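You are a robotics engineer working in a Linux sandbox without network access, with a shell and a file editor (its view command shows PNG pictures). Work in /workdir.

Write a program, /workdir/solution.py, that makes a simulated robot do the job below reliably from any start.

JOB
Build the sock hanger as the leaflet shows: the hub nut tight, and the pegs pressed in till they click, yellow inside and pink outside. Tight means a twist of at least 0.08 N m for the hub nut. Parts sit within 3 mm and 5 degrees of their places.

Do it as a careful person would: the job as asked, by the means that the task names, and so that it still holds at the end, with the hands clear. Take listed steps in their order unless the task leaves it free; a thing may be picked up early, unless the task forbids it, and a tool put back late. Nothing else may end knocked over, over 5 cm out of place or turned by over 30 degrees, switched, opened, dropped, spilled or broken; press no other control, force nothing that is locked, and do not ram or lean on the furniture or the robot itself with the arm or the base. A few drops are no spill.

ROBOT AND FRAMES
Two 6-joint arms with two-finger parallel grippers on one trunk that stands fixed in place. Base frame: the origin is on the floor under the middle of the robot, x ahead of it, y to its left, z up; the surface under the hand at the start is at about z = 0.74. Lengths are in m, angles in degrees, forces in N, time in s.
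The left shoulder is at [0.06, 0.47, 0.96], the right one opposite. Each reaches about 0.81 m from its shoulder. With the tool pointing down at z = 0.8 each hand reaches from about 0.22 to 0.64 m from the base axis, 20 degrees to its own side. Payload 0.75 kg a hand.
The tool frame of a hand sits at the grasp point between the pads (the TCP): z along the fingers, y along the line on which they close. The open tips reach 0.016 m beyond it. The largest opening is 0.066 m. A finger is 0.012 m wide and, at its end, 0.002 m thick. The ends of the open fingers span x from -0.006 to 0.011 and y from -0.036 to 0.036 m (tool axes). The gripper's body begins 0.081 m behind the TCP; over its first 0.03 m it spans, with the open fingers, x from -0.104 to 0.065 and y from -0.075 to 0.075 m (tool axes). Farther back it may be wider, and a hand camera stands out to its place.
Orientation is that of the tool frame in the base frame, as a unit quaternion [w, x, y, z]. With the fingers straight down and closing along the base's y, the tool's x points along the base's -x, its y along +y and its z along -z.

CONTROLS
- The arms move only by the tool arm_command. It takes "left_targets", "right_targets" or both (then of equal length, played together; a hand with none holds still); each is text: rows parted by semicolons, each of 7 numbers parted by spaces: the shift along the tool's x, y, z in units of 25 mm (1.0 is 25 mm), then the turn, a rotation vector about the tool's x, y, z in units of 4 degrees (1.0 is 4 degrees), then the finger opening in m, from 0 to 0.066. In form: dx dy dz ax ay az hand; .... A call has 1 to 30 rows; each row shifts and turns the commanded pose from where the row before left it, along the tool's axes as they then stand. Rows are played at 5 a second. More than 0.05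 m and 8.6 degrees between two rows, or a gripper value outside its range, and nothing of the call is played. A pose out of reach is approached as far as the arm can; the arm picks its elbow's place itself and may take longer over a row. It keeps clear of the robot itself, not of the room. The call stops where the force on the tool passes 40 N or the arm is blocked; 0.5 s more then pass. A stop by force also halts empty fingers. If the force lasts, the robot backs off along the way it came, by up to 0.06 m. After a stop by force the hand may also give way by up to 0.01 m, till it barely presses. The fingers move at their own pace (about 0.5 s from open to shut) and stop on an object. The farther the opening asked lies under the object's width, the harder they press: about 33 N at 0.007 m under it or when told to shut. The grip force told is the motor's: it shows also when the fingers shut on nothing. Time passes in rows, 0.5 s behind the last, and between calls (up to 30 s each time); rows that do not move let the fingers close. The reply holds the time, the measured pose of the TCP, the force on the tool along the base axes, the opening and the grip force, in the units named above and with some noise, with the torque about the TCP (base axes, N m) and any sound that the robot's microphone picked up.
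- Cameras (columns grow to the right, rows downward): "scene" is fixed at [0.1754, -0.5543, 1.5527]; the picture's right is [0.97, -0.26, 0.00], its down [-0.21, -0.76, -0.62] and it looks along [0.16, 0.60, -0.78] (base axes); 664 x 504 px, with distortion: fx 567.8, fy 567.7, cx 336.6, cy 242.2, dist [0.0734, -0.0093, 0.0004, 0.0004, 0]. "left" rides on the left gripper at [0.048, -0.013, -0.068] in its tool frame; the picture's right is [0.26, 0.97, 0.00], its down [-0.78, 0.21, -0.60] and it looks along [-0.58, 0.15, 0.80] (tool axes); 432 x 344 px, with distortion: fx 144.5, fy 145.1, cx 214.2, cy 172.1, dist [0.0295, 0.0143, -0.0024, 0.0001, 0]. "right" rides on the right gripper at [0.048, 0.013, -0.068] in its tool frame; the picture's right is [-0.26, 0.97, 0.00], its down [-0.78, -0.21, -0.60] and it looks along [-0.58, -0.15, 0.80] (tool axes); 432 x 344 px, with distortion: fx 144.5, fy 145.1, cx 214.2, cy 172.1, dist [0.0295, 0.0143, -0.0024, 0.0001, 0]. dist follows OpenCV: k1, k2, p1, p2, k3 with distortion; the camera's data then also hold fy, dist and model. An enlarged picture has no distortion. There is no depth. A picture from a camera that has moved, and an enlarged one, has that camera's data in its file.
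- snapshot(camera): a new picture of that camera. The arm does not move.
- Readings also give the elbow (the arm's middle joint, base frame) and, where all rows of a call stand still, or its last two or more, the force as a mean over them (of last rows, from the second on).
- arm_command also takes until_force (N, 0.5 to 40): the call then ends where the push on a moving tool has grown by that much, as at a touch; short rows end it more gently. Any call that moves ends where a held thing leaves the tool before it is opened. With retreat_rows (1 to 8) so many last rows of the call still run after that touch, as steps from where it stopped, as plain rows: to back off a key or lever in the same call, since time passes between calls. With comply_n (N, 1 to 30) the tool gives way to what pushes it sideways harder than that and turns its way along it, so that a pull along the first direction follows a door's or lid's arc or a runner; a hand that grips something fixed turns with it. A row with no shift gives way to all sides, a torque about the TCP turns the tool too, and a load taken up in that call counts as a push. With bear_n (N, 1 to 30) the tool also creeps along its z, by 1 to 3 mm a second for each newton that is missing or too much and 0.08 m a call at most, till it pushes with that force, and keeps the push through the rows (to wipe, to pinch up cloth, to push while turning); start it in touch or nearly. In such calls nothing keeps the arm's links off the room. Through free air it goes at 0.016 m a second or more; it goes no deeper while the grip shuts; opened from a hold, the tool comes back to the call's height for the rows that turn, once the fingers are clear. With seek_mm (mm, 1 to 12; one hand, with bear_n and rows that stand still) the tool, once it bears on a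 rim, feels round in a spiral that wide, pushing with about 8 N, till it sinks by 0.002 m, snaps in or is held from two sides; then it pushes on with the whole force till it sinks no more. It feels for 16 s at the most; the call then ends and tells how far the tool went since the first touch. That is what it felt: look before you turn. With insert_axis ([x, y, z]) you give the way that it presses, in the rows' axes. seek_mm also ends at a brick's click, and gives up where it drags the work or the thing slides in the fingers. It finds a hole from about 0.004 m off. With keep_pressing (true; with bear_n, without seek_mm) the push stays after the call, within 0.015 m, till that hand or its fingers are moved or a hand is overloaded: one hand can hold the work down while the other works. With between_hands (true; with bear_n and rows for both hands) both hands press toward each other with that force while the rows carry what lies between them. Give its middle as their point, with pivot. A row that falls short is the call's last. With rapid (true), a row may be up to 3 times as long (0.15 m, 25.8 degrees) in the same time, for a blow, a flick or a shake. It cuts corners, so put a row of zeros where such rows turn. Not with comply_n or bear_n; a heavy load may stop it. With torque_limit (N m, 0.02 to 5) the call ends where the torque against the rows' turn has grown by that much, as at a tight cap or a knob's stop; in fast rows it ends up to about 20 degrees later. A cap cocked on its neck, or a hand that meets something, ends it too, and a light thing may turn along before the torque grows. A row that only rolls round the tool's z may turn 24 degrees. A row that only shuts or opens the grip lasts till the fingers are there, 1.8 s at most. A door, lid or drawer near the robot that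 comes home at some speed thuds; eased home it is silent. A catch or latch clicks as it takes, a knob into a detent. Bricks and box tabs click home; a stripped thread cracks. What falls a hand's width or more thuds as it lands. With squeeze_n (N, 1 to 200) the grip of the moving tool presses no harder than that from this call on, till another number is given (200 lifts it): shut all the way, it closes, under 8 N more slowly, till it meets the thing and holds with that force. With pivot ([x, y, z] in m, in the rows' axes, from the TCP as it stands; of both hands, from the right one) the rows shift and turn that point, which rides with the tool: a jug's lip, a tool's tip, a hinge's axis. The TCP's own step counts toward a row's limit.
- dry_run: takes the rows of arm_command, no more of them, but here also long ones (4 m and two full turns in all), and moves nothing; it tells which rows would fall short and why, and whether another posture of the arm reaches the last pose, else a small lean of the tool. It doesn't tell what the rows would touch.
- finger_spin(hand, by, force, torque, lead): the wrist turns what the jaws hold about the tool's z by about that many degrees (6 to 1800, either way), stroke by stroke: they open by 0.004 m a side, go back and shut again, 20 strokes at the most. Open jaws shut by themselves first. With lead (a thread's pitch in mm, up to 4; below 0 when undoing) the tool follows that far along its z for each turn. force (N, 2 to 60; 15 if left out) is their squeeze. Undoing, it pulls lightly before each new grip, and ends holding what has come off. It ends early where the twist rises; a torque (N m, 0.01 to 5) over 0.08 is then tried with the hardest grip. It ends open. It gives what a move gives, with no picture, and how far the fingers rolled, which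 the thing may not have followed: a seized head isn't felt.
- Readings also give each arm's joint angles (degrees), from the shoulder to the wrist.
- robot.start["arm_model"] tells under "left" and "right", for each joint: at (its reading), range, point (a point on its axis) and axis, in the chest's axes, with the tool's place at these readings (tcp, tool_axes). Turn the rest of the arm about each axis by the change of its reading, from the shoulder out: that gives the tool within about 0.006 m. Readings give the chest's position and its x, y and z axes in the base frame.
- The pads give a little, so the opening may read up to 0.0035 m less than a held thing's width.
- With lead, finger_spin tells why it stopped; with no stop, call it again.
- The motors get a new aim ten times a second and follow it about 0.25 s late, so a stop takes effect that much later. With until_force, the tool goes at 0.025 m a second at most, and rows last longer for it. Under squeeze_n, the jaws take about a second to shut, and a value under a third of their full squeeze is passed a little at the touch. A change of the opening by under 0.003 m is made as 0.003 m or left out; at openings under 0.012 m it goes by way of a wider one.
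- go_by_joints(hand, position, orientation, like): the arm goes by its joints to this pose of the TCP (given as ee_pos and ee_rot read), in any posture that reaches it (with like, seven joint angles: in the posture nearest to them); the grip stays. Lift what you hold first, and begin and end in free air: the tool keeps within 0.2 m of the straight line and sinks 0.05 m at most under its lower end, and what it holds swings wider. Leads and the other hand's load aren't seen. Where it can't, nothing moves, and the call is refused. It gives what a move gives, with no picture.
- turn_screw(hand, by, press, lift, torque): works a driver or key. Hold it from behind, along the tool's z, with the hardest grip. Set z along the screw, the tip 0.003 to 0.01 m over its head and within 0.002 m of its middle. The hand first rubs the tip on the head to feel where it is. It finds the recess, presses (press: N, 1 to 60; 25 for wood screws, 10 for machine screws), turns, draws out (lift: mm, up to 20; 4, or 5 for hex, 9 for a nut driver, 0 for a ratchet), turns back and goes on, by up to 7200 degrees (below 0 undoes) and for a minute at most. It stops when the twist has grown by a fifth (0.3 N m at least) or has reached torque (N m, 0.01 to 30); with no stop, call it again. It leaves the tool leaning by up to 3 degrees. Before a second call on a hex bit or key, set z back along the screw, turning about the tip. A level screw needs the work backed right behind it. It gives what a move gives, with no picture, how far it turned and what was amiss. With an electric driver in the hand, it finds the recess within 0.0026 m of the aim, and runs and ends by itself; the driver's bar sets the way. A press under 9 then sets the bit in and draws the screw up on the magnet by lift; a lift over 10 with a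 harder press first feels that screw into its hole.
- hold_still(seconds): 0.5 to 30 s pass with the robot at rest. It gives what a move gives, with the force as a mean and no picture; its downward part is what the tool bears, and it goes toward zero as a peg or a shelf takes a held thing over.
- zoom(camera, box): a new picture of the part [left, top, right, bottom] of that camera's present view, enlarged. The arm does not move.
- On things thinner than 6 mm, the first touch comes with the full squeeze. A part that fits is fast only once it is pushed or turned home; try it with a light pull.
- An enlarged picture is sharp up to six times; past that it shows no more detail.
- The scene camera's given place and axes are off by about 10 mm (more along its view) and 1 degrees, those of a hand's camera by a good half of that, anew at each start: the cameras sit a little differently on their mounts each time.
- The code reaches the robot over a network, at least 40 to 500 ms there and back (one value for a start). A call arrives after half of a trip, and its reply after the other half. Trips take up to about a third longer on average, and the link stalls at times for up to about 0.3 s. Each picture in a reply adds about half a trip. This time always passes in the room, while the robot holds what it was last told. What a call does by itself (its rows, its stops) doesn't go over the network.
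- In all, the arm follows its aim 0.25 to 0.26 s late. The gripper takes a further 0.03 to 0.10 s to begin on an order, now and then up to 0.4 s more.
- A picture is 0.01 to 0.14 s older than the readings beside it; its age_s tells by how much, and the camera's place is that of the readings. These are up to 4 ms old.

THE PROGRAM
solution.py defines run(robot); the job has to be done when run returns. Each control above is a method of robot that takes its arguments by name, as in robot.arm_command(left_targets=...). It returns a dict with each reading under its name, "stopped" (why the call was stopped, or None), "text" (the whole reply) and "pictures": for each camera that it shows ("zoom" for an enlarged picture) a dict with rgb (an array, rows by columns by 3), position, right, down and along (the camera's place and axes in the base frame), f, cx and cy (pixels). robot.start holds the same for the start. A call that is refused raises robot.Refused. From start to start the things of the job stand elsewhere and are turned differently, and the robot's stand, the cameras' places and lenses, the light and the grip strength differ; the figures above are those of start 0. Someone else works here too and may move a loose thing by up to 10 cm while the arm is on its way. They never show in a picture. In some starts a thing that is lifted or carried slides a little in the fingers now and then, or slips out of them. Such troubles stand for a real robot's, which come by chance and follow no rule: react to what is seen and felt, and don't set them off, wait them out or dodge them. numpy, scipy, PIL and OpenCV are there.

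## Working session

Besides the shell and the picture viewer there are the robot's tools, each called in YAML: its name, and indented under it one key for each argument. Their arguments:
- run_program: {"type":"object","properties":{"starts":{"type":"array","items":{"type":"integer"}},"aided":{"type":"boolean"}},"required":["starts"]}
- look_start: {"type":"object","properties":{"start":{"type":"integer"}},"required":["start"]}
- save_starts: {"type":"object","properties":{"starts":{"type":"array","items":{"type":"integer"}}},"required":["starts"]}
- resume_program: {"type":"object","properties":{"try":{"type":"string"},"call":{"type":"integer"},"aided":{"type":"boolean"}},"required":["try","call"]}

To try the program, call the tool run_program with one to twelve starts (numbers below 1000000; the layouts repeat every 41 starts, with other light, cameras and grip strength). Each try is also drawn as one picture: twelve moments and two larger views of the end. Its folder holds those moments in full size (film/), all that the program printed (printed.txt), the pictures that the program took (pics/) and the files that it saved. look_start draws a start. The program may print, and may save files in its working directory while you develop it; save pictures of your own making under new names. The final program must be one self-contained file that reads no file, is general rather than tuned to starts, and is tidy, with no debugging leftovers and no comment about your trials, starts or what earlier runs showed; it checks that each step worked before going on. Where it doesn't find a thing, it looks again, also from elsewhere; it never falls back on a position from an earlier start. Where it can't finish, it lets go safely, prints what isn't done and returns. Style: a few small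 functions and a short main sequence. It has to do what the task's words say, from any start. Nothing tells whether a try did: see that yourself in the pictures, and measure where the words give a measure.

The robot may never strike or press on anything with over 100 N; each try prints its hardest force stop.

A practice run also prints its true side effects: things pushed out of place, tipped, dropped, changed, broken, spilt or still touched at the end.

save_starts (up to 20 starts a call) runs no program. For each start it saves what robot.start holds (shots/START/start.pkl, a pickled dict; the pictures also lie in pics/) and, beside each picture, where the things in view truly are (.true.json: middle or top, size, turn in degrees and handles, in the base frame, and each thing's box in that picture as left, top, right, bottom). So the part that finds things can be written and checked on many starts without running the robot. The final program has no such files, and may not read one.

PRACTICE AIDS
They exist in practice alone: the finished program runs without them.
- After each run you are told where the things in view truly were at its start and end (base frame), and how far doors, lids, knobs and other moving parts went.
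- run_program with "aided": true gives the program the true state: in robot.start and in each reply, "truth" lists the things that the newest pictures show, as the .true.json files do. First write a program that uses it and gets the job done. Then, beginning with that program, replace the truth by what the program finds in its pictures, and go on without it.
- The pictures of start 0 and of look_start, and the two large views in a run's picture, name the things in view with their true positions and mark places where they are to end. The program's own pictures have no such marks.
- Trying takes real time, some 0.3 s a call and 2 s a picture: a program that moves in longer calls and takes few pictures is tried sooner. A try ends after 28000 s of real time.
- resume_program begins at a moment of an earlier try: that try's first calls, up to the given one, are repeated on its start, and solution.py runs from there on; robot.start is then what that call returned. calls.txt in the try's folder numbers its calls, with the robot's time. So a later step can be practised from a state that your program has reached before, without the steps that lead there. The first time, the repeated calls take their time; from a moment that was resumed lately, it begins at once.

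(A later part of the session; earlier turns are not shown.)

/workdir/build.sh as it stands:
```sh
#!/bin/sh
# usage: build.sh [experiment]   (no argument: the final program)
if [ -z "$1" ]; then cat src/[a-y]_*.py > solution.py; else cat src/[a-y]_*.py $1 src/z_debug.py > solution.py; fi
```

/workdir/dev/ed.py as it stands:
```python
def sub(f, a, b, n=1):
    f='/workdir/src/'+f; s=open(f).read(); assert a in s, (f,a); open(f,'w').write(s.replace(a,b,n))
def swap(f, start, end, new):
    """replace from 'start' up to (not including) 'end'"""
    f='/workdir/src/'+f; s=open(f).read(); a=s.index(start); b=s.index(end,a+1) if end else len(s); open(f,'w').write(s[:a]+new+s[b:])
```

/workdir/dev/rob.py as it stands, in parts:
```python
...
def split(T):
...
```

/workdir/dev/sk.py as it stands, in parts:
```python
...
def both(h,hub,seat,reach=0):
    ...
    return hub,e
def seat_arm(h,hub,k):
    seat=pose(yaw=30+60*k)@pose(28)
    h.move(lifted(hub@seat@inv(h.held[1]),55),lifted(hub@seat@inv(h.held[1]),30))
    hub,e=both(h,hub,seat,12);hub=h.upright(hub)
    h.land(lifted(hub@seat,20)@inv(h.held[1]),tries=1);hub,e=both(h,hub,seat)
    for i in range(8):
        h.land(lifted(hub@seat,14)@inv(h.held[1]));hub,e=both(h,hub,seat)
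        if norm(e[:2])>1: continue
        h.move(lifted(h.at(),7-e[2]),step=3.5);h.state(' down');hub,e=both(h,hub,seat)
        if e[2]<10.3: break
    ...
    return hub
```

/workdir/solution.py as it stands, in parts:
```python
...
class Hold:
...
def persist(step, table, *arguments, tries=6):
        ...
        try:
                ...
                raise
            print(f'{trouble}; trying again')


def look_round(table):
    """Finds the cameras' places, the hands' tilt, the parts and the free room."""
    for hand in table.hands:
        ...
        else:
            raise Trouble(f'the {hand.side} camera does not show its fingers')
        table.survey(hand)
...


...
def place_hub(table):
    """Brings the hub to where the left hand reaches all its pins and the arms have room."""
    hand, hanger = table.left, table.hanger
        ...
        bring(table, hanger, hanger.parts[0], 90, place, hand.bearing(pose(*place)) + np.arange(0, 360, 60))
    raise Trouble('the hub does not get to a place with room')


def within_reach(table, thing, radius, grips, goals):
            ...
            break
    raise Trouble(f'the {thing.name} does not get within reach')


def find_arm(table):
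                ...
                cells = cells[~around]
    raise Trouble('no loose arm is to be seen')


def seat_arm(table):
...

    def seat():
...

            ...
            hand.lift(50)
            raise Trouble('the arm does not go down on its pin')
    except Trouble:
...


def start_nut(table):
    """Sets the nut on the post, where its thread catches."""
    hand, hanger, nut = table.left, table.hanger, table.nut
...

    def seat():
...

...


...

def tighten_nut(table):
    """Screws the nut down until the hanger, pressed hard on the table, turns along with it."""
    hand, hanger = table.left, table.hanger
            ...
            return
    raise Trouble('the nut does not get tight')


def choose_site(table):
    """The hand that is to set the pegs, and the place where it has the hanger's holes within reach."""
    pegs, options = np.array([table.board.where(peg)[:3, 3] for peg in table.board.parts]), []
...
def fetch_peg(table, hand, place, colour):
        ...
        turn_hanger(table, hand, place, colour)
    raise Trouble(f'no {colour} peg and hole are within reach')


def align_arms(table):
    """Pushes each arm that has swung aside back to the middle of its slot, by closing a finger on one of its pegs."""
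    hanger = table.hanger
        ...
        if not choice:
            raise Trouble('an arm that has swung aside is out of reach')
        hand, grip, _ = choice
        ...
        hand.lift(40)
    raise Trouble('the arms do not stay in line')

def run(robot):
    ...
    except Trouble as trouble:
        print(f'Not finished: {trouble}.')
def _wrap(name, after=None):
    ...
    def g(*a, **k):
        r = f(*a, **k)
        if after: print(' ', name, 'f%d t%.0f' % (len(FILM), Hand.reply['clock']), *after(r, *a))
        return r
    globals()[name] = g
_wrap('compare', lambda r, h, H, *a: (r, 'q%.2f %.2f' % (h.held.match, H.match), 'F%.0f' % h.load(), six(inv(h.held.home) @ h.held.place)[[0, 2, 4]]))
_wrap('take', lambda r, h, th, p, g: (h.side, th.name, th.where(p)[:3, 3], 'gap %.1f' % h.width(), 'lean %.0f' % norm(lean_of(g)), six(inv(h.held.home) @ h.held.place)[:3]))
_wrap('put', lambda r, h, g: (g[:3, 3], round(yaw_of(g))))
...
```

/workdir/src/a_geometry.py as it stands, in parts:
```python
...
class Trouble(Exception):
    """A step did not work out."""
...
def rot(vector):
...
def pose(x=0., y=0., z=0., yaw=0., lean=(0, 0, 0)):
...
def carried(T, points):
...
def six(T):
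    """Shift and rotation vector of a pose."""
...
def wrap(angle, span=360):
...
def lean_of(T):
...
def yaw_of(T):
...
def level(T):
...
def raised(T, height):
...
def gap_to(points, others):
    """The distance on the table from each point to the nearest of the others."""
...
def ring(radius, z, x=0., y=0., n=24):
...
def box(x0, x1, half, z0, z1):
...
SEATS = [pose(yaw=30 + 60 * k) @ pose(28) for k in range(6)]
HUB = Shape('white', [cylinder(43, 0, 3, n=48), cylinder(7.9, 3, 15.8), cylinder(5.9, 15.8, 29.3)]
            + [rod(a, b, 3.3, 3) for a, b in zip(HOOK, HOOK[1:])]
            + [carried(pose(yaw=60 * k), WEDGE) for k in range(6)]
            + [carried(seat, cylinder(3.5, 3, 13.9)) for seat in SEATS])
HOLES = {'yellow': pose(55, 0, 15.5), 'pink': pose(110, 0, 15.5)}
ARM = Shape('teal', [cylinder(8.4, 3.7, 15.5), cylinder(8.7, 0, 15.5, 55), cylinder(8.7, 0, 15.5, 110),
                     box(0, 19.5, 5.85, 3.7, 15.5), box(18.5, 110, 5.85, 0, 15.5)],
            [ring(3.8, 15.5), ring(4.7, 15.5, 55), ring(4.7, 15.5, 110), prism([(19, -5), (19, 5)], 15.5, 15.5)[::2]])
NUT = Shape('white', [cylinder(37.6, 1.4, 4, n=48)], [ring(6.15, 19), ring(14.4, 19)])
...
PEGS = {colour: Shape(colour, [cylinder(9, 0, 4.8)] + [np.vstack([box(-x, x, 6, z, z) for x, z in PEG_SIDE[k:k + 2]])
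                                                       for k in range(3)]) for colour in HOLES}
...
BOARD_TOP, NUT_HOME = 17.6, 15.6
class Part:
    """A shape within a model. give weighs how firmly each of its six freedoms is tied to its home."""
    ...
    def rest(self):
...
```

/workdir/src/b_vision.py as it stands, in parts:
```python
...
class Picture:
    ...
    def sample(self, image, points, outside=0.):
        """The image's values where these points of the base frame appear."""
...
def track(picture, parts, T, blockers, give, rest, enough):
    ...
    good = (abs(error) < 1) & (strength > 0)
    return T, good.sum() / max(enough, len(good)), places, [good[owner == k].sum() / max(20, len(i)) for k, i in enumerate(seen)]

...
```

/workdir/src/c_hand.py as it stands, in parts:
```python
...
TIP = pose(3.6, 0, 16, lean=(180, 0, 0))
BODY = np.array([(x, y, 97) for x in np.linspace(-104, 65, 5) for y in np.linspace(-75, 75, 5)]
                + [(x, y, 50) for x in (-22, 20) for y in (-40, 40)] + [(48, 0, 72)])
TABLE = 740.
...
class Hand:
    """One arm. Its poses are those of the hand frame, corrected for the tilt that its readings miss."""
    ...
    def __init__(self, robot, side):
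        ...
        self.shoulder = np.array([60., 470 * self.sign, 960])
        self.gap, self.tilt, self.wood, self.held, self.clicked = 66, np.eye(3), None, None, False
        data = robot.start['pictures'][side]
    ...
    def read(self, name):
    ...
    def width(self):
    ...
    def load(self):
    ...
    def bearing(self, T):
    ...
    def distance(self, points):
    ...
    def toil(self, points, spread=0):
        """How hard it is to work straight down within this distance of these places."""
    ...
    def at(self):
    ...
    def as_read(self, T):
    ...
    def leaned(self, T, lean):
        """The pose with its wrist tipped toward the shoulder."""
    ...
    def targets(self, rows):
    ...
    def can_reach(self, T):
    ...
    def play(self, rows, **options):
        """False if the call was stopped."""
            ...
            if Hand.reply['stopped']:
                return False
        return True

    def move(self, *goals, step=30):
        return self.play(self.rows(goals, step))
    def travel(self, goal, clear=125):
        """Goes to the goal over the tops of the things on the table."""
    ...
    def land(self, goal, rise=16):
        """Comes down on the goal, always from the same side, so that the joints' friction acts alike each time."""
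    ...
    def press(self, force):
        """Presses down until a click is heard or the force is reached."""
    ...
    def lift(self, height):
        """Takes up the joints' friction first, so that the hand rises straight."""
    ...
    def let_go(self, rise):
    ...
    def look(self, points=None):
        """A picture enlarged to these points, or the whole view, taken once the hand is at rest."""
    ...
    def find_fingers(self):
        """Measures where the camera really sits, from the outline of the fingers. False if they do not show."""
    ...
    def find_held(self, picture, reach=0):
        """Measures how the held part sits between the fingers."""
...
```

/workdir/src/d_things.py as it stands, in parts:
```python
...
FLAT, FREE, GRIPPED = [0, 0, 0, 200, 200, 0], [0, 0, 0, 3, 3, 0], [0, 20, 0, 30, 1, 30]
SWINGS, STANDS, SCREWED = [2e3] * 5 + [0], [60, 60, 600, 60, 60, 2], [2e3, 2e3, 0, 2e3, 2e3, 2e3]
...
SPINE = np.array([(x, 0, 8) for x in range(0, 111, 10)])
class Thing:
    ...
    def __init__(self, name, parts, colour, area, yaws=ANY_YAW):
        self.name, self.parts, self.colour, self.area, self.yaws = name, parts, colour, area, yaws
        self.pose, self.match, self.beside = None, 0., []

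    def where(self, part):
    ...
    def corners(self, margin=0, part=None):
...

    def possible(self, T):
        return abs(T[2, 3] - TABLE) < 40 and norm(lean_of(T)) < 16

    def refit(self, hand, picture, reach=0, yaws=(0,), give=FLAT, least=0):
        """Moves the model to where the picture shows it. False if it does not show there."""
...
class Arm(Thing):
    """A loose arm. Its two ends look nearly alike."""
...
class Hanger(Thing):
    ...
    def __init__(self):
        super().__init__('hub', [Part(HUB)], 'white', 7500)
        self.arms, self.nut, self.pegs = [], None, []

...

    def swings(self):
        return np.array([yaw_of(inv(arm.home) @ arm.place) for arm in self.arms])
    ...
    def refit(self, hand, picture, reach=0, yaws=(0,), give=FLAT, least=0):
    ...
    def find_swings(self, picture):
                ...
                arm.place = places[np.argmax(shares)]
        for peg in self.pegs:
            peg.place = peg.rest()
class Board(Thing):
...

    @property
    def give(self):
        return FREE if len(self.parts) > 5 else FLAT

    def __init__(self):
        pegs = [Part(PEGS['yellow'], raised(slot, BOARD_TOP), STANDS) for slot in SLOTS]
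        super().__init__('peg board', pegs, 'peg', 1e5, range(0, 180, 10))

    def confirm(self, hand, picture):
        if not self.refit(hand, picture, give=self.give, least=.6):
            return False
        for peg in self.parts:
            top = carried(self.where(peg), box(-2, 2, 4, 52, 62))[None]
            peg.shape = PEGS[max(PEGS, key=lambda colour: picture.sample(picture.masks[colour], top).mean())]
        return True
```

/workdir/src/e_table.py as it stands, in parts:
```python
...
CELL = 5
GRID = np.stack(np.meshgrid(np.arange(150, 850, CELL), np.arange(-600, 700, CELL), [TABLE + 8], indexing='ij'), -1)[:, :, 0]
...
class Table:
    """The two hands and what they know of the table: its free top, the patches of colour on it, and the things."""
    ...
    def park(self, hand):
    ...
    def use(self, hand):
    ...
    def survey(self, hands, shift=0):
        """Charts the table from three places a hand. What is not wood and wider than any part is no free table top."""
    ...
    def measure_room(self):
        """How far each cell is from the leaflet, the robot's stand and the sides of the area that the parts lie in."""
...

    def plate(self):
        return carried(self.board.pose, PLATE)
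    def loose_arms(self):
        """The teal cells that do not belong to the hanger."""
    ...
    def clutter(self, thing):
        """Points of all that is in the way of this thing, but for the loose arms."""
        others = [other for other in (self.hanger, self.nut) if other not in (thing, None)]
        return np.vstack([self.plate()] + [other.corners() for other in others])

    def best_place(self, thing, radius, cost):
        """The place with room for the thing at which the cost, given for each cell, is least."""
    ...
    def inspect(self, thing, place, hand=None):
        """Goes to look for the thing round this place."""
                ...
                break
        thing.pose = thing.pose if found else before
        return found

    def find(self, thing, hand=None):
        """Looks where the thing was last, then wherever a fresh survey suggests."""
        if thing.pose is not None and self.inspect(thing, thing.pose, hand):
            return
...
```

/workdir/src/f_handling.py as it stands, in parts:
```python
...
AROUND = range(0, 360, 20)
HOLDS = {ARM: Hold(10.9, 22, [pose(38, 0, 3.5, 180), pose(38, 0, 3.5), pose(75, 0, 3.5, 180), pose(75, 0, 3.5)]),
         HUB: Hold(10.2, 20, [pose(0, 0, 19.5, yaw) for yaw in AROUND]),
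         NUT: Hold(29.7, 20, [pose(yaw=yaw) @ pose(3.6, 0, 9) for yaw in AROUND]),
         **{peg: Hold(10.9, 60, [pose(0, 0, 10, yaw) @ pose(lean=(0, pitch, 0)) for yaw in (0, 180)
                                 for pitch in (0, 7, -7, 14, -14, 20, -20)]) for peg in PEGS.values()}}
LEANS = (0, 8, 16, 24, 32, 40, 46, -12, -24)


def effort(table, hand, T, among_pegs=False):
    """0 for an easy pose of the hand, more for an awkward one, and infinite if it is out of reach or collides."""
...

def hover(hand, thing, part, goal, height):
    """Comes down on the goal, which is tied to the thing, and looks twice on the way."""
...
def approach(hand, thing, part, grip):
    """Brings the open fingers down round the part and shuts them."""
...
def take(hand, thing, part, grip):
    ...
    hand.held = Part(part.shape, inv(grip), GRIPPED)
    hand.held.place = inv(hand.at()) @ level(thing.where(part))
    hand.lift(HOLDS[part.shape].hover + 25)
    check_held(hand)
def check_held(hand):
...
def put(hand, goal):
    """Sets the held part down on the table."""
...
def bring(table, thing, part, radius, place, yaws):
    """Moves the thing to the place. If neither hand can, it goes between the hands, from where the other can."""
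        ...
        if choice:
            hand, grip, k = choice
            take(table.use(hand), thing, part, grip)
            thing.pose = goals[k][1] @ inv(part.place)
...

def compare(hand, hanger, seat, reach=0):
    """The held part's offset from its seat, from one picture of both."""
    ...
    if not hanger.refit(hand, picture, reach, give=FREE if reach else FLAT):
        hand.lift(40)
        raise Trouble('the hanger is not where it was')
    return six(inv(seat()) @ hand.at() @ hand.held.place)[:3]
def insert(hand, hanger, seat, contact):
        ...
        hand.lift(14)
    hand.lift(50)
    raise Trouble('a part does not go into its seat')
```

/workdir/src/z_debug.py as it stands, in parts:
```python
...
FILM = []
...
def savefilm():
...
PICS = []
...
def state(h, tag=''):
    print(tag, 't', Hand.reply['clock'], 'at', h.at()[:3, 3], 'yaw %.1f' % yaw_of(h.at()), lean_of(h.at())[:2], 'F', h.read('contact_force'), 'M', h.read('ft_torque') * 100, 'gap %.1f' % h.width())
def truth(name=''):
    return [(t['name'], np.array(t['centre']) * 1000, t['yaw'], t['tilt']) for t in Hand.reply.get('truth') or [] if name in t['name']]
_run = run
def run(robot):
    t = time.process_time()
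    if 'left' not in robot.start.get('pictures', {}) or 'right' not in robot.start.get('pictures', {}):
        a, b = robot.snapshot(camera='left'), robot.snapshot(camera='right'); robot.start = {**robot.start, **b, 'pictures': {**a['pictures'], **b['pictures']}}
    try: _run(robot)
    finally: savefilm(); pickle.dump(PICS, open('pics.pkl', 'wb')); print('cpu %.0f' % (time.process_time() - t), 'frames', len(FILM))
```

```bash
cd /workdir && python - <<'EOF'
exec(open('/workdir/dev/ed.py').read())
sub('b_vision.py', "[good[owner == k].sum() / max(20, len(i)) for k, i in enumerate(seen)]", "[good[owner == k].mean() if len(i) > 30 else np.nan for k, i in enumerate(seen)]")
sub('c_hand.py', '''BODY = np.array([(x, y, 97) for x in np.linspace(-104, 65, 5) for y in np.linspace(-75, 75, 5)]
                + [(x, y, 50) for x in (-22, 20) for y in (-40, 40)] + [(48, 0, 72)])''', '''BODY = np.array([(x, y, 97) for x in np.linspace(-104, 65, 5) for y in np.linspace(-75, 75, 5)] + [(48, 0, 72)])''')
sub('d_things.py', "self.pose, self.match, self.beside = None, 0., []", "self.pose, self.match, self.seen_by, self.beside = None, 0., None, []")
sub('d_things.py', '''    def possible(self, T):
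        return abs''', '''    def pegs(self, colours=tuple(PEGS)):
        return [part for part in self.parts if part.shape.colour in colours]

    def possible(self, T):
        return abs''')
swap('d_things.py', '''        self.arms, self.nut, self.pegs = [], None, []''', '    def swings', '''
    @property
    def arms(self):
        return [part for part in self.parts if part.shape is ARM]

    @property
    def handle(self):
        """The part by which it is carried: the nut once that is on, else the hub."""
        return next((part for part in self.parts if part.shape is NUT), self.parts[0])

    def free_seats(self):
        return [seat for seat in SEATS if not any(arm.home is seat for arm in self.arms)]

    def free_arms(self, colour):
        return [arm for arm in self.arms if not any(peg.parent is arm for peg in self.pegs([colour]))]

''')
sub('d_things.py', "for peg in self.pegs:", "for peg in self.pegs():")
sub('d_things.py', '''            return False
        for peg in self.parts:
''', '''            return False
        self.parts = [peg for peg in self.parts if not peg.match < .35]
        for peg in self.parts:
''')
sub('d_things.py', '''            peg.shape = PEGS[max(PEGS, key=lambda colour: picture.sample(picture.masks[colour], top).mean())]
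        return True
''', '''            shares = {colour: picture.sample(picture.masks[colour], top).mean() for colour in PEGS}
            if max(shares.values()) > .5:
                peg.shape = PEGS[max(shares, key=shares.get)]
        return True
''')
sub('e_table.py', "        thing.pose = thing.pose if found else before\n", "        thing.pose, thing.seen_by = (thing.pose, hand) if found else (before, None)\n")
sub('e_table.py', '''        """Looks where the thing was last, then wherever a fresh survey suggests."""
''', '''        """Unless the thing's place is sure, looks where it was last, then wherever a fresh survey suggests."""
        if thing.seen_by and hand in (thing.seen_by, None):
            return
''')
sub('e_table.py', '''    def plate(self):''', '''    def pegs(self):
        return np.reshape([thing.where(peg)[:3, 3] for thing in (self.board, self.hanger) for peg in thing.pegs()], (-1, 3))

    def plate(self):''')
swap('f_handling.py', 'def effort', 'def hover', '''def effort(hand, T, pegs):
    """0 for an easy pose of the hand, more for an awkward one, and infinite if it is out of reach or collides."""
    stretch, roll, body = hand.stretch(T), abs(hand.roll(T)), carried(T, BODY)
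    if stretch > 590 or norm(T[:2, 3]) < 225 or body[:, 2].min() < TABLE + 15:
        return np.inf
    if (gap_to(body[body[:, 2] < TABLE + 84], pegs) < 30).any():
        return np.inf
    return max(0, stretch - 552) ** 2 / 25 + 3 * max(0, roll - 165) + roll / 100 + norm(lean_of(T)) / 2


def plan(table, hands, start, grips, goals, leans=(0,)):
    """The easiest way to move a part from its start to one of the goals, each given with its cost.

    Returns the cost, the hand, its pose in the part's frame and the number of the goal, or None.
    """
    options, pegs = [], table.pegs()
    for hand, grip, lean in itertools.product(hands, grips, leans):
        T = hand.leaned(start @ grip, lean)
        T = raised(T, 14 * abs(T[2, 1]))
        cost = effort(hand, T, pegs) + 60 * abs(T[2, 1])
        if cost < np.inf and abs(T[2, 1]) < .4:
            options += [(cost + extra + effort(hand, goal @ inv(start) @ T, pegs), hand, inv(start) @ T, k)
                        for k, (extra, goal) in enumerate(goals)]
    for cost, hand, grip, k in sorted(options, key=lambda option: option[0])[:12]:
        if cost < np.inf and all(table.use(hand).can_reach(T @ grip) for T in (start, goals[k][1])):
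            return cost, hand, grip, k
    return None


''')
sub('f_handling.py', '''    hand.held.place = inv(hand.at()) @ level(thing.where(part))
''', '''    hand.origin, thing.seen_by = level(thing.where(part)), None
    hand.held.place = inv(hand.at()) @ hand.origin
''')
sub('c_hand.py', "self.gap, self.tilt, self.wood, self.held, self.clicked = 66, np.eye(3), None, None, False", "self.gap, self.tilt, self.wood = 66, np.eye(3), None\n        self.held, self.origin, self.clicked = None, None, False")
sub('f_handling.py', "            hand, grip, k = choice\n", "            _, hand, grip, k = choice\n")
sub('f_handling.py', '''    hand.lift(50)
    raise Trouble('a part does not go into its seat')

''', '''    raise Trouble('a part does not go into its seat')


def leave(hand, hanger, part):
    """Lets go of the held part, and counts it to the hanger if a picture shows it in its seat."""
    hand.let_go(HOLDS[part.shape].hover + 20)
    hanger.parts.append(part)
    picture = hand.look(hanger.corners(50, part))
    if not hanger.refit(hand, picture, 8) or not part.match > .4:
        hanger.parts.remove(part)
        raise Trouble('a part did not stay in its seat')

''')
sub('f_handling.py', '''        hand.lift(40)
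        raise Trouble('the hanger''', '''        raise Trouble('the hanger''')
sub('f_handling.py', '''for yaw in (0, 180)
                                 for pitch in (0, 7, -7, 14, -14, 20, -20)]) for peg in PEGS.values()}}''', '''for pitch in (0, 7, -7, 14, -14, 20, -20)])
            for peg in PEGS.values()}}''')
sub('f_handling.py', "[pose(0, 0, 10, yaw) @ pose(lean", "[pose(0, 0, 10, 180) @ pose(lean")
EOF
cat > src/g_job.py <<'EOF'
# ---------------------------------------------------------------- the job

def persist(step, table, *arguments, tries=6):
    """Repeats a step that ran into trouble, after putting back what is held and doubting all places."""
    for left in reversed(range(tries)):
        try:
            return step(table, *arguments)
        except Trouble as trouble:
            if not left:
                raise
            print(f'{trouble}; trying again')
        for thing in (table.hanger, table.board, table.nut):
            thing.seen_by = None
        for hand in table.hands:
            if hand.held:
                hand.lift(50)
                if hand.held.shape.colour not in PEGS:
                    put(hand, hand.origin)


def look_round(table):
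    """Finds the cameras' places, the hands' tilt, the parts and the free room."""
    for hand in table.hands:
        for y in (200, 330, 80):
            table.use(hand).travel(pose(340, y * hand.sign, 960, 180))
            if hand.find_fingers():
                break
        else:
            raise Trouble(f'the {hand.side} camera does not show its fingers')
    table.survey(table.hands[::-1])
    table.find(table.hanger, table.left)
    table.find(table.board, table.right)
    table.survey(table.hands[::-1])
    table.find(table.nut)
    table.measure_room()


def cell_of(T):
    return tuple(((T[:2, 3] - GRID[0, 0, :2]) / CELL).round().astype(int).clip(0, np.array(GRID.shape[:2]) - 1))


def place_hub(table):
    """Brings the hub to where the left hand reaches all its pins and the arms have room."""
    hand, hanger = table.left, table.hanger
    for moves in range(4):
        table.find(hanger, hand if hand.distance(hanger.pose[:3, 3]) < 600 else None)
        table.survey([hand])
        near = gap_to(GRID, table.loose_arms())
        cost = 2 * hand.toil(GRID, 65) + .1 * (160 - near).clip(0) + 3 * (65 - near).clip(0)
        place, costs = table.best_place(hanger, 160, cost)
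        rolls = [abs(hand.roll(hanger.pose @ seat @ HOLDS[ARM].grips[0])) for seat in hanger.free_seats()]
        if costs[cell_of(hanger.pose)] < costs.min() + (90 if hanger.arms or moves else 50) and max(rolls) < 168:
            return
        bring(table, hanger, hanger.handle, 90, place, hand.bearing(pose(*place)) + np.arange(0, 360, 60))
    raise Trouble('the hub does not get to a place with room')


def fetch(table, thing, radius, grips, goals):
    """Takes the thing with the left hand from straight above, after bringing it nearer if need be.

    Returns the number of the goal that this grip suits best.
    """
    hand, part = table.left, thing.parts[0]
    for _ in range(4):
        choice = plan(table, [hand], thing.where(part), grips, goals)
        if choice and hand.stretch(thing.where(part) @ choice[2]) < 575:
            table.find(thing, hand)
            take(hand, thing, part, choice[2])
            return choice[3]
        arms = np.vstack([table.loose_arms(), table.hanger.corners()])
        cost = 2 * hand.toil(GRID, radius / 2) + 3 * (radius - gap_to(GRID, arms)).clip(0)
        place = table.best_place(thing, radius, cost + .05 * norm(GRID[..., :2] - thing.pose[:2, 3], axis=2))[0]
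        bring(table, thing, part, radius, place, hand.bearing(pose(*place)) + np.arange(-135, 136, 45))
        table.find(thing, hand)
    raise Trouble(f'the {thing.name} does not get within reach')


def find_arm(table):
    """A loose arm: first those that lie in the hanger's way, then those that are easiest to reach."""
    arm = Arm(table.hanger)
    for shift in (0, -70, 70):
        if shift:
            table.survey(table.hands[::-1], shift)
        cells = table.loose_arms()
        for _ in range(4):
            if len(cells):
                away = norm(cells[:, :2] - table.hanger.pose[:2, 3], axis=1).clip(0, 170)
                around = norm(cells - cells[(away + .05 * table.left.distance(cells)).argmin()], axis=1) < 70
                if table.inspect(arm, pose(*cells[around].mean(0)[:2], TABLE), table.left):
                    return arm
                cells = cells[~around]
    raise Trouble('no loose arm is to be seen')


def seat_arm(table):
    hand, hanger = table.left, table.hanger
    place_hub(table)
    arm, others, seats = find_arm(table), table.loose_arms(), hanger.free_seats()
    others = others[gap_to(others, carried(arm.where(arm.parts[0]), SPINE)) > 30]
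    goals = [(5 * max(0, 40 - gap_to(carried(hanger.pose @ seat, SPINE), others).min()), hanger.pose @ seat) for seat in seats]
    part = Part(ARM, seats[fetch(table, arm, 70, HOLDS[ARM].grips[:1], goals)], SWINGS)
    height = insert(hand, hanger, part, 10.2)
    hand.move(raised(hand.at(), -1.5 - height), step=2.5)
    if compare(hand, hanger, part)[2] > 2.5:
        raise Trouble('the arm does not go down on its pin')
    leave(hand, hanger, part)


def screw(hand, angle, force, **options):
    """Turns the held nut clockwise while pressing on it. False if the turn was stopped."""
    n = int(np.ceil(angle / 22.5))
    return hand.play([np.zeros(6)] * 4 + [np.r_[np.zeros(5), angle / n]] * n, bear_n=force, **options)


def start_nut(table):
    """Sets the nut on the post, where its thread catches."""
    hand, hanger = table.left, table.hanger
    table.find(hanger, hand)
    table.find(table.nut)
    table.patches = []
    fetch(table, table.nut, 60, HOLDS[NUT].grips, [(0, hanger.pose @ pose(0, 0, NUT_HOME, yaw)) for yaw in AROUND])
    yaw = hand.bearing(hanger.pose) + 180 - yaw_of(hanger.pose @ inv(hand.held.home))
    part = Part(NUT, pose(0, 0, NUT_HOME, yaw), SCREWED)
    part.place = raised(part.home, insert(hand, hanger, part, 13.7))
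    screw(hand, 150, 8)
    leave(hand, hanger, part)


def tighten_nut(table):
    """Screws the nut down until the hanger, pressed hard on the table, turns along with it."""
    hand, hanger = table.left, table.hanger
    nut = hanger.handle
    for _ in range(16):
        table.find(hanger, hand)
        yaw = hand.bearing(hanger.pose) + 180 + 150 - yaw_of(hanger.where(nut))
        approach(hand, hanger, nut, pose(yaw=yaw) @ HOLDS[NUT].grips[0])
        before, height = yaw_of(hanger.pose), nut.place[2, 3] - NUT_HOME
        turned = screw(hand, 300, 14, torque_limit=.12)
        twist, roll = hand.read('ft_torque')[2], hand.roll(hand.at())
        hand.let_go(30)
        hanger.seen_by = None
        table.find(hanger, hand)
        print('  stroke', turned, round(roll), round(height, 1), round(nut.place[2, 3] - NUT_HOME, 1), twist, round(wrap(yaw_of(hanger.pose) - before)))
        if height < 1.2 and (not turned or abs(wrap(yaw_of(hanger.pose) - before)) > 25):
            return
    raise Trouble('the nut does not get tight')


def choose_site(table):
    """The hand that is to set the pegs, and the place where it has the hanger's holes within reach."""
    options, turning = [], 3 * np.minimum(*(hand.toil(GRID) for hand in table.hands))
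    for hand in table.hands:
        cost = turning + .3 * hand.toil(GRID, 90) + 2 * (hand.distance(GRID) - 610).clip(0)
        place, costs = table.best_place(table.hanger, 165, cost)
        options.append((costs.min() + 2 * max(0, hand.distance(table.pegs()).max() - 560), hand, place))
    return min(options, key=lambda option: option[0])[1:]


def turn_hanger(table, hand, place, colour):
    """Sets the hanger down at the place, turned so that its empty holes of this colour are easy to reach."""
    hanger, grip = table.hanger, HOLDS[PEGS[colour]].grips[0]
    yaws = hand.bearing(pose(*place)) + np.arange(0, 360, 60)
    scores = np.array([sum(min(40, effort(hand, pose(*place, TABLE, yaw) @ arm.home @ HOLES[colour] @ grip, np.zeros((0, 3))))
                           for arm in hanger.free_arms(colour)) for yaw in yaws])
    bring(table, hanger, hanger.handle, 150, place, yaws[scores < scores.min() + 5])


def fetch_peg(table, hand, place, colour):
    """Takes the nearest peg of this colour, with a grip that suits one of the empty holes."""
    hanger, board = table.hanger, table.board
    for turns in range(4):
        table.find(hanger, hand if hand.distance(hanger.pose[:3, 3]) < 620 else None)
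        table.find(board, hand)
        if not board.pegs([colour]):
            raise Trouble(f'no {colour} peg is left in the board')
        peg = min(board.pegs([colour]), key=lambda peg: hand.distance(board.where(peg)[:3, 3]))
        goals = [(0, hanger.where(arm) @ HOLES[colour]) for arm in hanger.free_arms(colour)]
        flips = [pose(), pose(yaw=180)]
        choices = [plan(table, [hand], level(board.where(peg)) @ flip, HOLDS[peg.shape].grips, goals) for flip in flips]
        costs = [choice[0] if choice else np.inf for choice in choices]
        if min(costs) < 25 + 40 * turns:
            k = np.argmin(costs)
            peg.home, peg.place = peg.home @ flips[k], peg.place @ flips[k]
            take(hand, board, peg, choices[k][2])
            board.parts.remove(peg)
            board.seen_by = hand
            return
        turn_hanger(table, hand, place, colour)
    raise Trouble(f'no {colour} peg and hole are within reach')


def set_peg(table, hand, place, colour):
    hanger = table.hanger
    if not hand.held:
        fetch_peg(table, hand, place, colour)
    table.find(hanger, hand)
    parts = [Part(PEGS[colour], HOLES[colour], STANDS, arm) for arm in hanger.free_arms(colour)]
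    part = min(parts, key=lambda part: effort(hand, hanger.where(part) @ inv(hand.held.home), table.pegs()))
    hand.clicked = False
    insert(hand, hanger, part, 11.6)
    hand.press(36)
    print('  peg', colour, hand.clicked, hand.load())
    if not hand.clicked:
        raise Trouble('a peg did not click')
    leave(hand, hanger, part)


def align_arms(table):
    """Pushes each arm that has swung aside back to the middle of its slot, by closing a finger on one of its pegs."""
    hanger = table.hanger
    for _ in range(18):
        hanger.seen_by = None
        table.find(hanger)
        swings = hanger.swings()
        arm, swing = hanger.arms[abs(swings).argmax()], swings[abs(swings).argmax()]
        if abs(swing) < .9:
            return
        place = arm.home @ pose(yaw=swing - np.clip(swing, -9, 9))
        grips = [pose(x, -2 * np.sign(swing), 62, yaw) for x in (110, 55) for yaw in (180, 0)]
        choice = plan(table, table.hands, hanger.pose @ place, grips, [(0, hanger.pose @ place)], LEANS[:4])
        if not choice:
            raise Trouble('an arm that has swung aside is out of reach')
        _, hand, grip, _ = choice
        table.find(hanger, hand)
        hand.gap = 66
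        hover(table.use(hand), hanger, arm, lambda: hanger.pose @ place @ grip, 30)
        hand.grip(16)
        hand.grip(66)
        hand.lift(40)
    raise Trouble('the arms do not stay in line')


def withdraw(table):
    for hand in table.hands:
        if hand.held:
            hand.lift(50)
            put(hand, hand.origin)
        table.park(hand)


def run(robot):
    table = Table(robot)
    try:
        persist(look_round, table, tries=2)
        for _ in SEATS:
            persist(seat_arm, table)
        persist(start_nut, table)
        persist(tighten_nut, table)
        hand, place = choose_site(table)
        for colour in HOLES:
            for _ in SEATS:
                persist(set_peg, table, hand, place, colour)
        persist(align_arms, table)
    except Trouble as trouble:
        print(f'Not finished: {trouble}.')
    withdraw(table)
EOF
python - <<'EOF'
exec(open('/workdir/dev/ed.py').read())
swap('f_handling.py', 'def compare', 'def leave', '''def compare(hand, hanger, part, reach=0):
    """The held part's offset from its seat, from one picture of both."""
    check_held(hand)
    toward = pose(*(hanger.pose @ part.rest())[:3, 3], yaw_of(hand.at()))
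    picture = hand.look(carried(toward, box(-45, 75, 55, 0, 20)))
    hand.find_held(picture)
    if not hanger.refit(hand, picture, reach, give=FREE if reach else FLAT):
        raise Trouble('the hanger is not where it was')
    return six(inv(hanger.pose @ part.rest()) @ hand.at() @ hand.held.place)[:3]


def insert(hand, hanger, part, contact):
    """Lowers the held part till it has entered its seat, which it first meets at the height of contact."""
    def goal(height):
        return raised(level(hanger.pose @ part.rest()), contact + height) @ inv(hand.held.place)

    hand.travel(goal(45))
    compare(hand, hanger, part, 15)
    hand.land(goal(12))
    compare(hand, hanger, part)
    for nudge in [(0, 0, 0)] * 2 + list(ring(1, 0, n=4)):
        hand.land(pose(*nudge) @ goal(-4), rise=22)
        offset = compare(hand, hanger, part)
        if offset[2] > contact - 2.5 and norm(offset[:2]) < 2:
            hand.press(hand.load() + 4)
            offset = compare(hand, hanger, part)
        if offset[2] < contact - 2 and norm(offset[:2]) < 2.5:
            return offset[2]
        hand.lift(14)
    raise Trouble('a part does not go into its seat')


''')
sub('e_table.py', "        others = [other for other in (self.hanger, self.nut) if other not in (thing, None)]\n        return np.vstack([self.plate()] + [other.corners() for other in others])",
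 "        loose = [self.hanger] + [self.nut] * (self.hanger.handle.shape is not NUT)\n        return np.vstack([self.plate()] + [other.corners() for other in loose if other is not thing])")
EOF
cat > dev/log.py <<'EOF'


def _wrap(name, after=None):
    f = globals()[name]
    def g(*a, **k):
        r = f(*a, **k)
        if after: print(' ', name, 'f%d t%.0f' % (len(FILM), Hand.reply['clock']), *after(r, *a))
        return r
    globals()[name] = g
_wrap('compare', lambda r, h, H, *a: (r, 'q%.2f %.2f' % (h.held.match, H.match), 'F%.0f' % h.load(), six(inv(h.held.home) @ h.held.place)[[0, 2, 4]]))
_wrap('take', lambda r, h, th, p, g: (h.side, th.name, th.where(p)[:3, 3], 'q%.2f gap %.1f' % (th.match, h.width()), 'lean %.0f' % norm(lean_of(g)), six(inv(h.held.home) @ h.held.place)[:3]))
_wrap('put', lambda r, h, g: (g[:3, 3], round(yaw_of(g))))
_wrap('leave', lambda r, h, H, p: ('q%.2f part %.2f' % (H.match, p.match), six(inv(p.rest()) @ p.place)))
_wrap('choose_site', lambda r, t: (r[0].side, r[1]))
def _save(name):
    f = globals()[name]
    def g(table, *a):
        hs = [dict((k, v) for k, v in h.__dict__.items() if k != 'robot') for h in table.hands]
        STATES.append((name, NCALL[0], pack(table), a and (a[0].side, *a[1:]))); print('==', name, 'call', NCALL[0], 't%.0f' % Hand.reply['clock'])
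        return f(table, *a)
    globals()[name] = g
STATES, NCALL = [], [0]
def _shapes(): return dict(hub=HUB, arm=ARM, nut=NUT, **PEGS)
def pack(table):
    name = {id(v): k for k, v in _shapes().items()}
    def parts(t): return [(name[id(p.shape)], p.home.copy(), p.give, t.parts.index(p.parent) if p.parent else None, p.place.copy()) for p in t.parts]
    return dict(hands=[dict(camera=h.camera, tilt=h.tilt, wood=h.wood, gap=h.gap) for h in table.hands], room=table.room, patches=list(table.patches),
                things=[(t.pose, parts(t)) for t in (table.hanger, table.board, table.nut)])
def unpack(robot, d):
    table = Table(robot); table.room, table.patches = d['room'], d['patches']
    for h, v in zip(table.hands, d['hands']): h.__dict__.update(v)
    for t, (T, parts) in zip((table.hanger, table.board, table.nut), d['things']):
        t.pose, t.parts = T, []
        for n, home, give, parent, place in parts:
            if n == 'arm': home = min(SEATS, key=lambda s: norm(s - home))
            t.parts.append(Part(_shapes()[n], home, give, None if parent is None else t.parts[parent])); t.parts[-1].place = place
    return table
for _n in ('seat_arm', 'start_nut', 'tighten_nut', 'set_peg', 'align_arms'): _save(_n)
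_ins = Table.inspect
def _i(self, thing, place, hand=None):
    r = _ins(self, thing, place, hand)
    print(' inspect', thing.name, 'f%d t%.0f' % (len(FILM), Hand.reply['clock']), place[:2, 3], r, 'q%.2f' % thing.match, *((thing.seen_by.side, thing.pose[:3, 3], round(yaw_of(thing.pose))) if r else ()), thing.swings() if thing.name == 'hub' and thing.arms else '')
    return r
Table.inspect = _i
_mr = Table.measure_room
def _m(self):
    _mr(self); im = np.dstack([self.room.clip(0, 200).astype(np.uint8)] * 3)
    for c, v in (('white', (255, 0, 0)), ('teal', (0, 255, 255)), ('peg', (255, 255, 0))):
        for cells in self.cells(c): i = ((cells[:, :2] - GRID[0, 0, :2]) / CELL).astype(int); im[i[:, 0], i[:, 1]] = v
    FILM.append(cv2.resize(im[::-1, ::-1], (432, 344), interpolation=0)); print('tilts', [np.degrees(Rotation.from_matrix(h.tilt).as_rotvec()) for h in self.hands])
Table.measure_room = _m
EOF
python - <<'EOF'
exec(open('/workdir/dev/ed.py').read())
swap('z_debug.py', '_run = run', None, '''_run = run
class Counted:
    def __init__(s, robot): s.__dict__['r'] = robot
    def __setattr__(s, k, v): setattr(s.r, k, v)
    def __getattr__(s, k):
        v = getattr(s.r, k)
        if k in ('start', 'Refused'): return v
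        def g(**kw): NCALL[0] += 1; return v(**kw)
        return g
def run(robot):
    import sys, io
    t = time.process_time(); robot = Counted(robot); out, sys.stdout = sys.stdout, open('log.txt', 'w')
    if 'left' not in robot.start.get('pictures', {}) or 'right' not in robot.start.get('pictures', {}):
        a, b = robot.snapshot(camera='left'), robot.snapshot(camera='right'); robot.start = {**robot.start, **b, 'pictures': {**a['pictures'], **b['pictures']}}
    try: _run(robot)
    finally:
        savefilm(); pickle.dump(PICS, open('pics.pkl', 'wb')); pickle.dump(STATES, open('states.pkl', 'wb'))
        if truth('hanger'): pickle.dump(Hand.reply['truth'], open('truth.pkl', 'wb'))
        print('cpu %.0f' % (time.process_time() - t), 'frames', len(FILM), 'pictures', len(PICS)); sys.stdout.close(); sys.stdout = out
        print(''.join([l for l in open('log.txt') if not l.startswith((' ', '==', 'tilts'))][-12:]))
''')
EOF
./build.sh dev/log.py && python -c "import solution"
```

```text
(no output)
```

run_program:
  starts: [16]
  aided: true

```text
start 16: the program ran to its end; ended at 650 s after 530 calls; force stops 0; side effects: none; picture: runs/030_start16/film.png
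truly, at the start (base frame, m): hanger hub middle [0.494, 0.154, 0.755], turned -13.0 degrees; hanger arm middle [0.23, 0.358, 0.748], turned -106.0 degrees; hanger arm middle [0.309, 0.311, 0.748], turned -85.0 degrees; hanger arm middle [0.432, 0.396, 0.748], turned 10.0 degrees; hanger arm middle [0.513, 0.315, 0.748], turned -26.0 degrees; hanger arm middle [0.6, 0.45, 0.748], turned -16.0 degrees; hanger arm middle [0.321, 0.147, 0.748], turned -113.0 degrees; yellow hanger peg middle [0.4, -0.175, 0.783], turned 28.0 degrees; pink hanger peg middle [0.443, -0.256, 0.783], turned 28.0 degrees; yellow hanger peg middle [0.312, -0.222, 0.783], turned 28.0 degrees; pink hanger peg middle [0.355, -0.303, 0.783], turned 28.0 degrees; yellow hanger peg middle [0.333, -0.263, 0.783], turned 28.0 degrees; pink hanger peg middle [0.334, -0.158, 0.783], turned 28.0 degrees; yellow hanger peg middle [0.378, -0.239, 0.783], turned 28.0 degrees; pink hanger peg middle [0.399, -0.28, 0.783], turned 28.0 degrees; yellow hanger peg middle [0.29, -0.181, 0.783], turned 28.0 degrees
truly, at the end (base frame, m): hanger hub middle [0.452, 0.158, 0.755], turned 173.0 degrees; hanger arm middle [0.23, 0.358, 0.748], turned -106.0 degrees; hanger arm middle [0.509, 0.271, 0.748], turned 53.0 degrees; hanger arm middle [0.432, 0.396, 0.748], turned 10.0 degrees; hanger arm middle [0.541, 0.197, 0.748], turned -6.0 degrees; hanger arm middle [0.6, 0.45, 0.748], turned -16.0 degrees; hanger arm middle [0.49, 0.128, 0.748], turned -67.0 degrees; yellow hanger peg middle [0.4, -0.175, 0.783], turned 28.0 degrees; pink hanger peg middle [0.443, -0.256, 0.783], turned 28.0 degrees; yellow hanger peg middle [0.312, -0.222, 0.783], turned 28.0 degrees; pink hanger peg middle [0.355, -0.303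, 0.783], turned 28.0 degrees; yellow hanger peg middle [0.333, -0.263, 0.783], turned 28.0 degrees; pink hanger peg middle [0.334, -0.158, 0.783], turned 28.0 degrees; yellow hanger peg middle [0.378, -0.239, 0.783], turned 28.0 degrees; pink hanger peg middle [0.399, -0.28, 0.783], turned 28.0 degrees; yellow hanger peg middle [0.29, -0.181, 0.783], turned 28.0 degrees
the arm is out of reach; trying again
the arm is out of reach; trying again
the arm is out of reach; trying again
the arm is out of reach; trying again
the arm is out of reach; trying again
Not finished: the arm is out of reach.
cpu 25 frames 83 pictures 104
```

```bash
cd /workdir; cut -c1-170 $(ls -d runs/* | tail -1)/log.txt
```

```text
 inspect hub f5 t54 [500. 130.] True q0.72 left [485.4 108.5 740.1] 78 
 inspect peg board f7 t63 [ 430. -210.] False q0.51 
 inspect peg board f9 t72 [ 375. -180.] True q0.72 right [ 352.  -182.6  732.6] 32 
 inspect nut f11 t108 [315.  15.] True q0.72 left [310.6  12.4 740. ] -2 
tilts [array([-1.1, -0.2,  0. ]), array([ 9.8, -3.3, -0. ])]
== seat_arm call 67 t108
  take f14 t149 left hub [483.8 105.9 740.2] q0.87 gap 10.1 lean 0 [-0.6  0.5  1.6]
  put f14 t167 [455.  205.  740.1] -94
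 inspect hub f17 t173 [455. 205.] True q0.81 left [456.8 207.7 740.5] -95 
 inspect arm f19 t193 [510.2 314.9] True q0.87 left [513.7 317.2 739.2] -25 
  take f21 t217 left arm [463.7 337.9 739.7] q0.84 gap 10.9 lean 0 [-0.1 -1.1 -0.2]
  compare f23 t222 [ 6.4  4.6 72. ] q0.92 0.85 F1 [-0.   1.3  0.3]
  compare f25 t228 [ 1.8  2.4 22.1] q0.86 0.82 F2 [-0.1  1.3  0.7]
  compare f27 t233 [-0.5 -0.1  6.3] q0.85 0.81 F2 [-0.1  1.2  0.7]
  compare f29 t237 [-0.  -0.5  0.2] q0.86 0.85 F7 [-0.2  1.2  0.5]
  leave f30 t249 q0.87 part 0.83 [-0.  -0.  -0.   0.   0.   0.8]
== seat_arm call 155 t249
 inspect arm f32 t270 [334.4 173.9] True q0.92 left [324.7 147.2 739.9] -111 
  take f34 t295 left arm [341.5 196.1 739.3] q0.88 gap 10.9 lean 0 [0.6 0.3 0.5]
  compare f36 t300 [ 8.7  1.  70. ] q0.97 0.83 F1 [ 0.5  2.1 -0.1]
  compare f38 t306 [-0.6  1.5 20.7] q0.90 0.82 F2 [0.5 1.5 0.5]
  compare f40 t312 [-0.3 -0.6  5.2] q0.91 0.81 F2 [0.4 1.7 0.5]
  compare f42 t315 [-0.  -0.4  0.1] q0.86 0.84 F4 [0.2 1.9 0.5]
  leave f43 t328 q0.83 part 0.82 [ 0.  -0.   0.   0.  -0.  -0.2]
== seat_arm call 206 t328
 inspect arm f45 t349 [310.3 282.8] True q0.93 left [311.1 310.2 740.4] -83 
  take f47 t374 left arm [304.7 363.4 740.6] q0.80 gap 10.9 lean 0 [-0.4 -0.4 -0.2]
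  compare f49 t382 [-2.9 -4.4 62.8] q0.84 0.83 F2 [-0.9 -0.1  0.7]
  compare f51 t387 [ 3.2  0.9 22.4] q0.93 0.77 F2 [-0.7  0.3  0.1]
  compare f53 t393 [-0.7 -0.3  5.7] q0.84 0.74 F1 [-0.7  0.1 -0. ]
  compare f55 t396 [-0.8 -0.5  0.2] q0.80 0.77 F6 [-0.8 -0.2 -0.2]
  leave f56 t408 q0.76 part 0.72 [-0.  -0.  -0.   0.   0.  -0.2]
== seat_arm call 258 t408
 inspect arm f58 t430 [229.2 382.5] True q0.81 left [232.1 361.3 739.2] -105 
the arm is out of reach; trying again
== seat_arm call 299 t430
 inspect hub f61 t450 [459.  203.2] True q0.87 left [461.2 206.  740.6] -96 [ 1.7 -0.4 -0.2]
 inspect arm f63 t471 [233.5 377.4] True q0.86 left [234.  360.1 740.4] -105 
the arm is out of reach; trying again
== seat_arm call 345 t471
 inspect hub f66 t491 [461.2 206. ] True q0.86 left [461.3 205.7 740.3] -96 [ 1.6 -0.4 -0.3]
 inspect arm f68 t512 [235.3 379.7] True q0.88 left [234.  360.3 740.5] -105 
the arm is out of reach; trying again
== seat_arm call 391 t512
 inspect hub f71 t533 [461.3 205.7] True q0.86 left [461.5 205.9 740.1] -95 [ 1.7 -0.3 -0.2]
 inspect arm f73 t553 [233.3 377.7] True q0.87 left [234.2 360.8 740.4] -105 
the arm is out of reach; trying again
== seat_arm call 437 t553
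 inspect hub f76 t574 [461.5 205.9] True q0.85 left [461. 206. 740.] -96 [ 1.7 -0.4 -0.3]
 inspect arm f78 t594 [233.4 377.7] True q0.88 left [234.2 360.6 740.4] -105 
the arm is out of reach; trying again
== seat_arm call 483 t594
 inspect hub f81 t614 [461. 206.] True q0.86 left [461.1 206.3 740.3] -96 [ 1.7 -0.4 -0.2]
 inspect arm f83 t635 [234.  380.7] True q0.89 left [234.3 360.5 740.5] -105 
Not finished: the arm is out of reach.
cpu 25 frames 83 pictures 104
```

```bash
cd /workdir && sed -n 270,280p runs/030_start16/calls.txt && cat > dev/x3.py <<'EOF'
def run(robot):
    table = Table(robot); h = table.left; state(h)
    for j in robot.start['arm_model']['left']['joints'] if 'arm_model' in robot.start else []: print(j)
    def dry(T):
        row = six(inv(h.as_read(h.at())) @ h.as_read(T)); return robot.dry_run(**h.targets([row]))['text'].split('\n')[0][:170]
    for b in (-28, -60, 10):
      for d in (170, 200, 220, 240, 270):
        for roll in (-77, 0, 170):
            p = h.shoulder + rot([0, 0, b]) @ [d, 0, 0]
            print(b, d, roll, dry(pose(*p[:2], 743, b + 180 + roll)))
EOF
cat dev/log.py dev/x3.py > dev/tmp.py && ./build.sh dev/tmp.py; python - <<'EOF'
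import pickle
d=pickle.load(open('/workdir/shots/16/start.pkl','rb'));print(d['arm_model']['left'])
EOF
```

```text
270 428.5 s zoom
271 430.3 s hold_still
272 430.7 s zoom
273 431.4 s dry_run
274 431.9 s dry_run
275 432.3 s dry_run
276 432.9 s dry_run
277 433.3 s dry_run
278 433.7 s dry_run
279 434.2 s dry_run
280 434.6 s dry_run
{'at': [59.78, 9.8, 0.0, 74.91, 0.05, 96.52, 59.56], 'range': [[-175.0, 175.0], [-104.0, 70.0], [0.0, 0.0], [2.0, 178.0], [-175.0, 175.0], [-105.0, 126.0], [-175.0, 175.0]], 'point': [[0.06, 0.47, -0.0481], [0.06, 0.47, 0.0], [0.06, 0.47, 0.0], [0.1153, 0.3752, 0.2855], [0.2155, 0.2031, 0.3039], [0.2656, 0.117, 0.3131], [0.2644, 0.1189, 0.2084]], 'axis': [[0.0, 0.0, -1.0], [0.8641, 0.5034, 0.0], [0.0, 0.0, 0.0], [0.8641, 0.5034, 0.0], [-0.5012, 0.8604, -0.0921], [0.8641, 0.5033, -0.0009], [0.0116, -0.0182, 0.9998]], 'slides': [False, False, False, False, False, False, False], 'tcp': [0.2634, 0.1207, 0.1134], 'tool_axes': [[-0.9999, 0.003, 0.0109], [0.0032, 0.9998, 0.0182], [-0.0108, 0.0182, -0.9998]]}
```

resume_program:
  try: "030_start16"
  call: 3

```text
start 16: the program crashed; ended at 8 s after 2 calls; force stops 0; side effects: none; picture: runs/031_start16/film.png
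truly, at the start (base frame, m): hanger hub middle [0.494, 0.154, 0.755], turned -13.0 degrees; hanger arm middle [0.23, 0.358, 0.748], turned -106.0 degrees; hanger arm middle [0.309, 0.311, 0.748], turned -85.0 degrees; hanger arm middle [0.432, 0.396, 0.748], turned 10.0 degrees; hanger arm middle [0.513, 0.315, 0.748], turned -26.0 degrees; hanger arm middle [0.6, 0.45, 0.748], turned -16.0 degrees; hanger arm middle [0.321, 0.147, 0.748], turned -113.0 degrees; yellow hanger peg middle [0.4, -0.175, 0.783], turned 28.0 degrees; pink hanger peg middle [0.443, -0.256, 0.783], turned 28.0 degrees; yellow hanger peg middle [0.312, -0.222, 0.783], turned 28.0 degrees; pink hanger peg middle [0.355, -0.303, 0.783], turned 28.0 degrees; yellow hanger peg middle [0.333, -0.263, 0.783], turned 28.0 degrees; pink hanger peg middle [0.334, -0.158, 0.783], turned 28.0 degrees; yellow hanger peg middle [0.378, -0.239, 0.783], turned 28.0 degrees; pink hanger peg middle [0.399, -0.28, 0.783], turned 28.0 degrees; yellow hanger peg middle [0.29, -0.181, 0.783], turned 28.0 degrees
truly, at the end (base frame, m): hanger hub middle [0.494, 0.154, 0.755], turned -13.0 degrees; hanger arm middle [0.23, 0.358, 0.748], turned -106.0 degrees; hanger arm middle [0.309, 0.311, 0.748], turned -85.0 degrees; hanger arm middle [0.432, 0.396, 0.748], turned 10.0 degrees; hanger arm middle [0.513, 0.315, 0.748], turned -26.0 degrees; hanger arm middle [0.6, 0.45, 0.748], turned -16.0 degrees; hanger arm middle [0.321, 0.147, 0.748], turned -113.0 degrees; yellow hanger peg middle [0.4, -0.175, 0.783], turned 28.0 degrees; pink hanger peg middle [0.443, -0.256, 0.783], turned 28.0 degrees; yellow hanger peg middle [0.312, -0.222, 0.783], turned 28.0 degrees; pink hanger peg middle [0.355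, -0.303, 0.783], turned 28.0 degrees; yellow hanger peg middle [0.333, -0.263, 0.783], turned 28.0 degrees; pink hanger peg middle [0.334, -0.158, 0.783], turned 28.0 degrees; yellow hanger peg middle [0.378, -0.239, 0.783], turned 28.0 degrees; pink hanger peg middle [0.399, -0.28, 0.783], turned 28.0 degrees; yellow hanger peg middle [0.29, -0.181, 0.783], turned 28.0 degrees
cpu 0 frames 0 pictures 0

Traceback (most recent call last):
  File "solution.py", line 1342, in run
    try: _run(robot)
         ~~~~^^^^^^^
  File "solution.py", line 1275, in run
    for j in robot.start['arm_model']['left']['joints'] if 'arm_model' in robot.start else []: print(j)
             ~~~~~~~~~~~~~~~~~~~~~~~~~~~~~~~~^^^^^^^^^^
KeyError: 'joints'
```

```bash
cd /workdir; cut -c1-200 $(ls -d runs/* | tail -1)/log.txt
```

```text
 t 6.8 at [338.4 196.7 963.1] yaw -179.9 [-0.5 -0.2] F [ 1.1 -1.   2.2] M [ 3.  6. -1.] gap 61.9
cpu 0 frames 0 pictures 0
```

```bash
cd /workdir && sed -i '/arm_model/d' dev/x3.py && cat dev/log.py dev/x3.py > dev/tmp.py && ./build.sh dev/tmp.py
```

```text
(no output)
```

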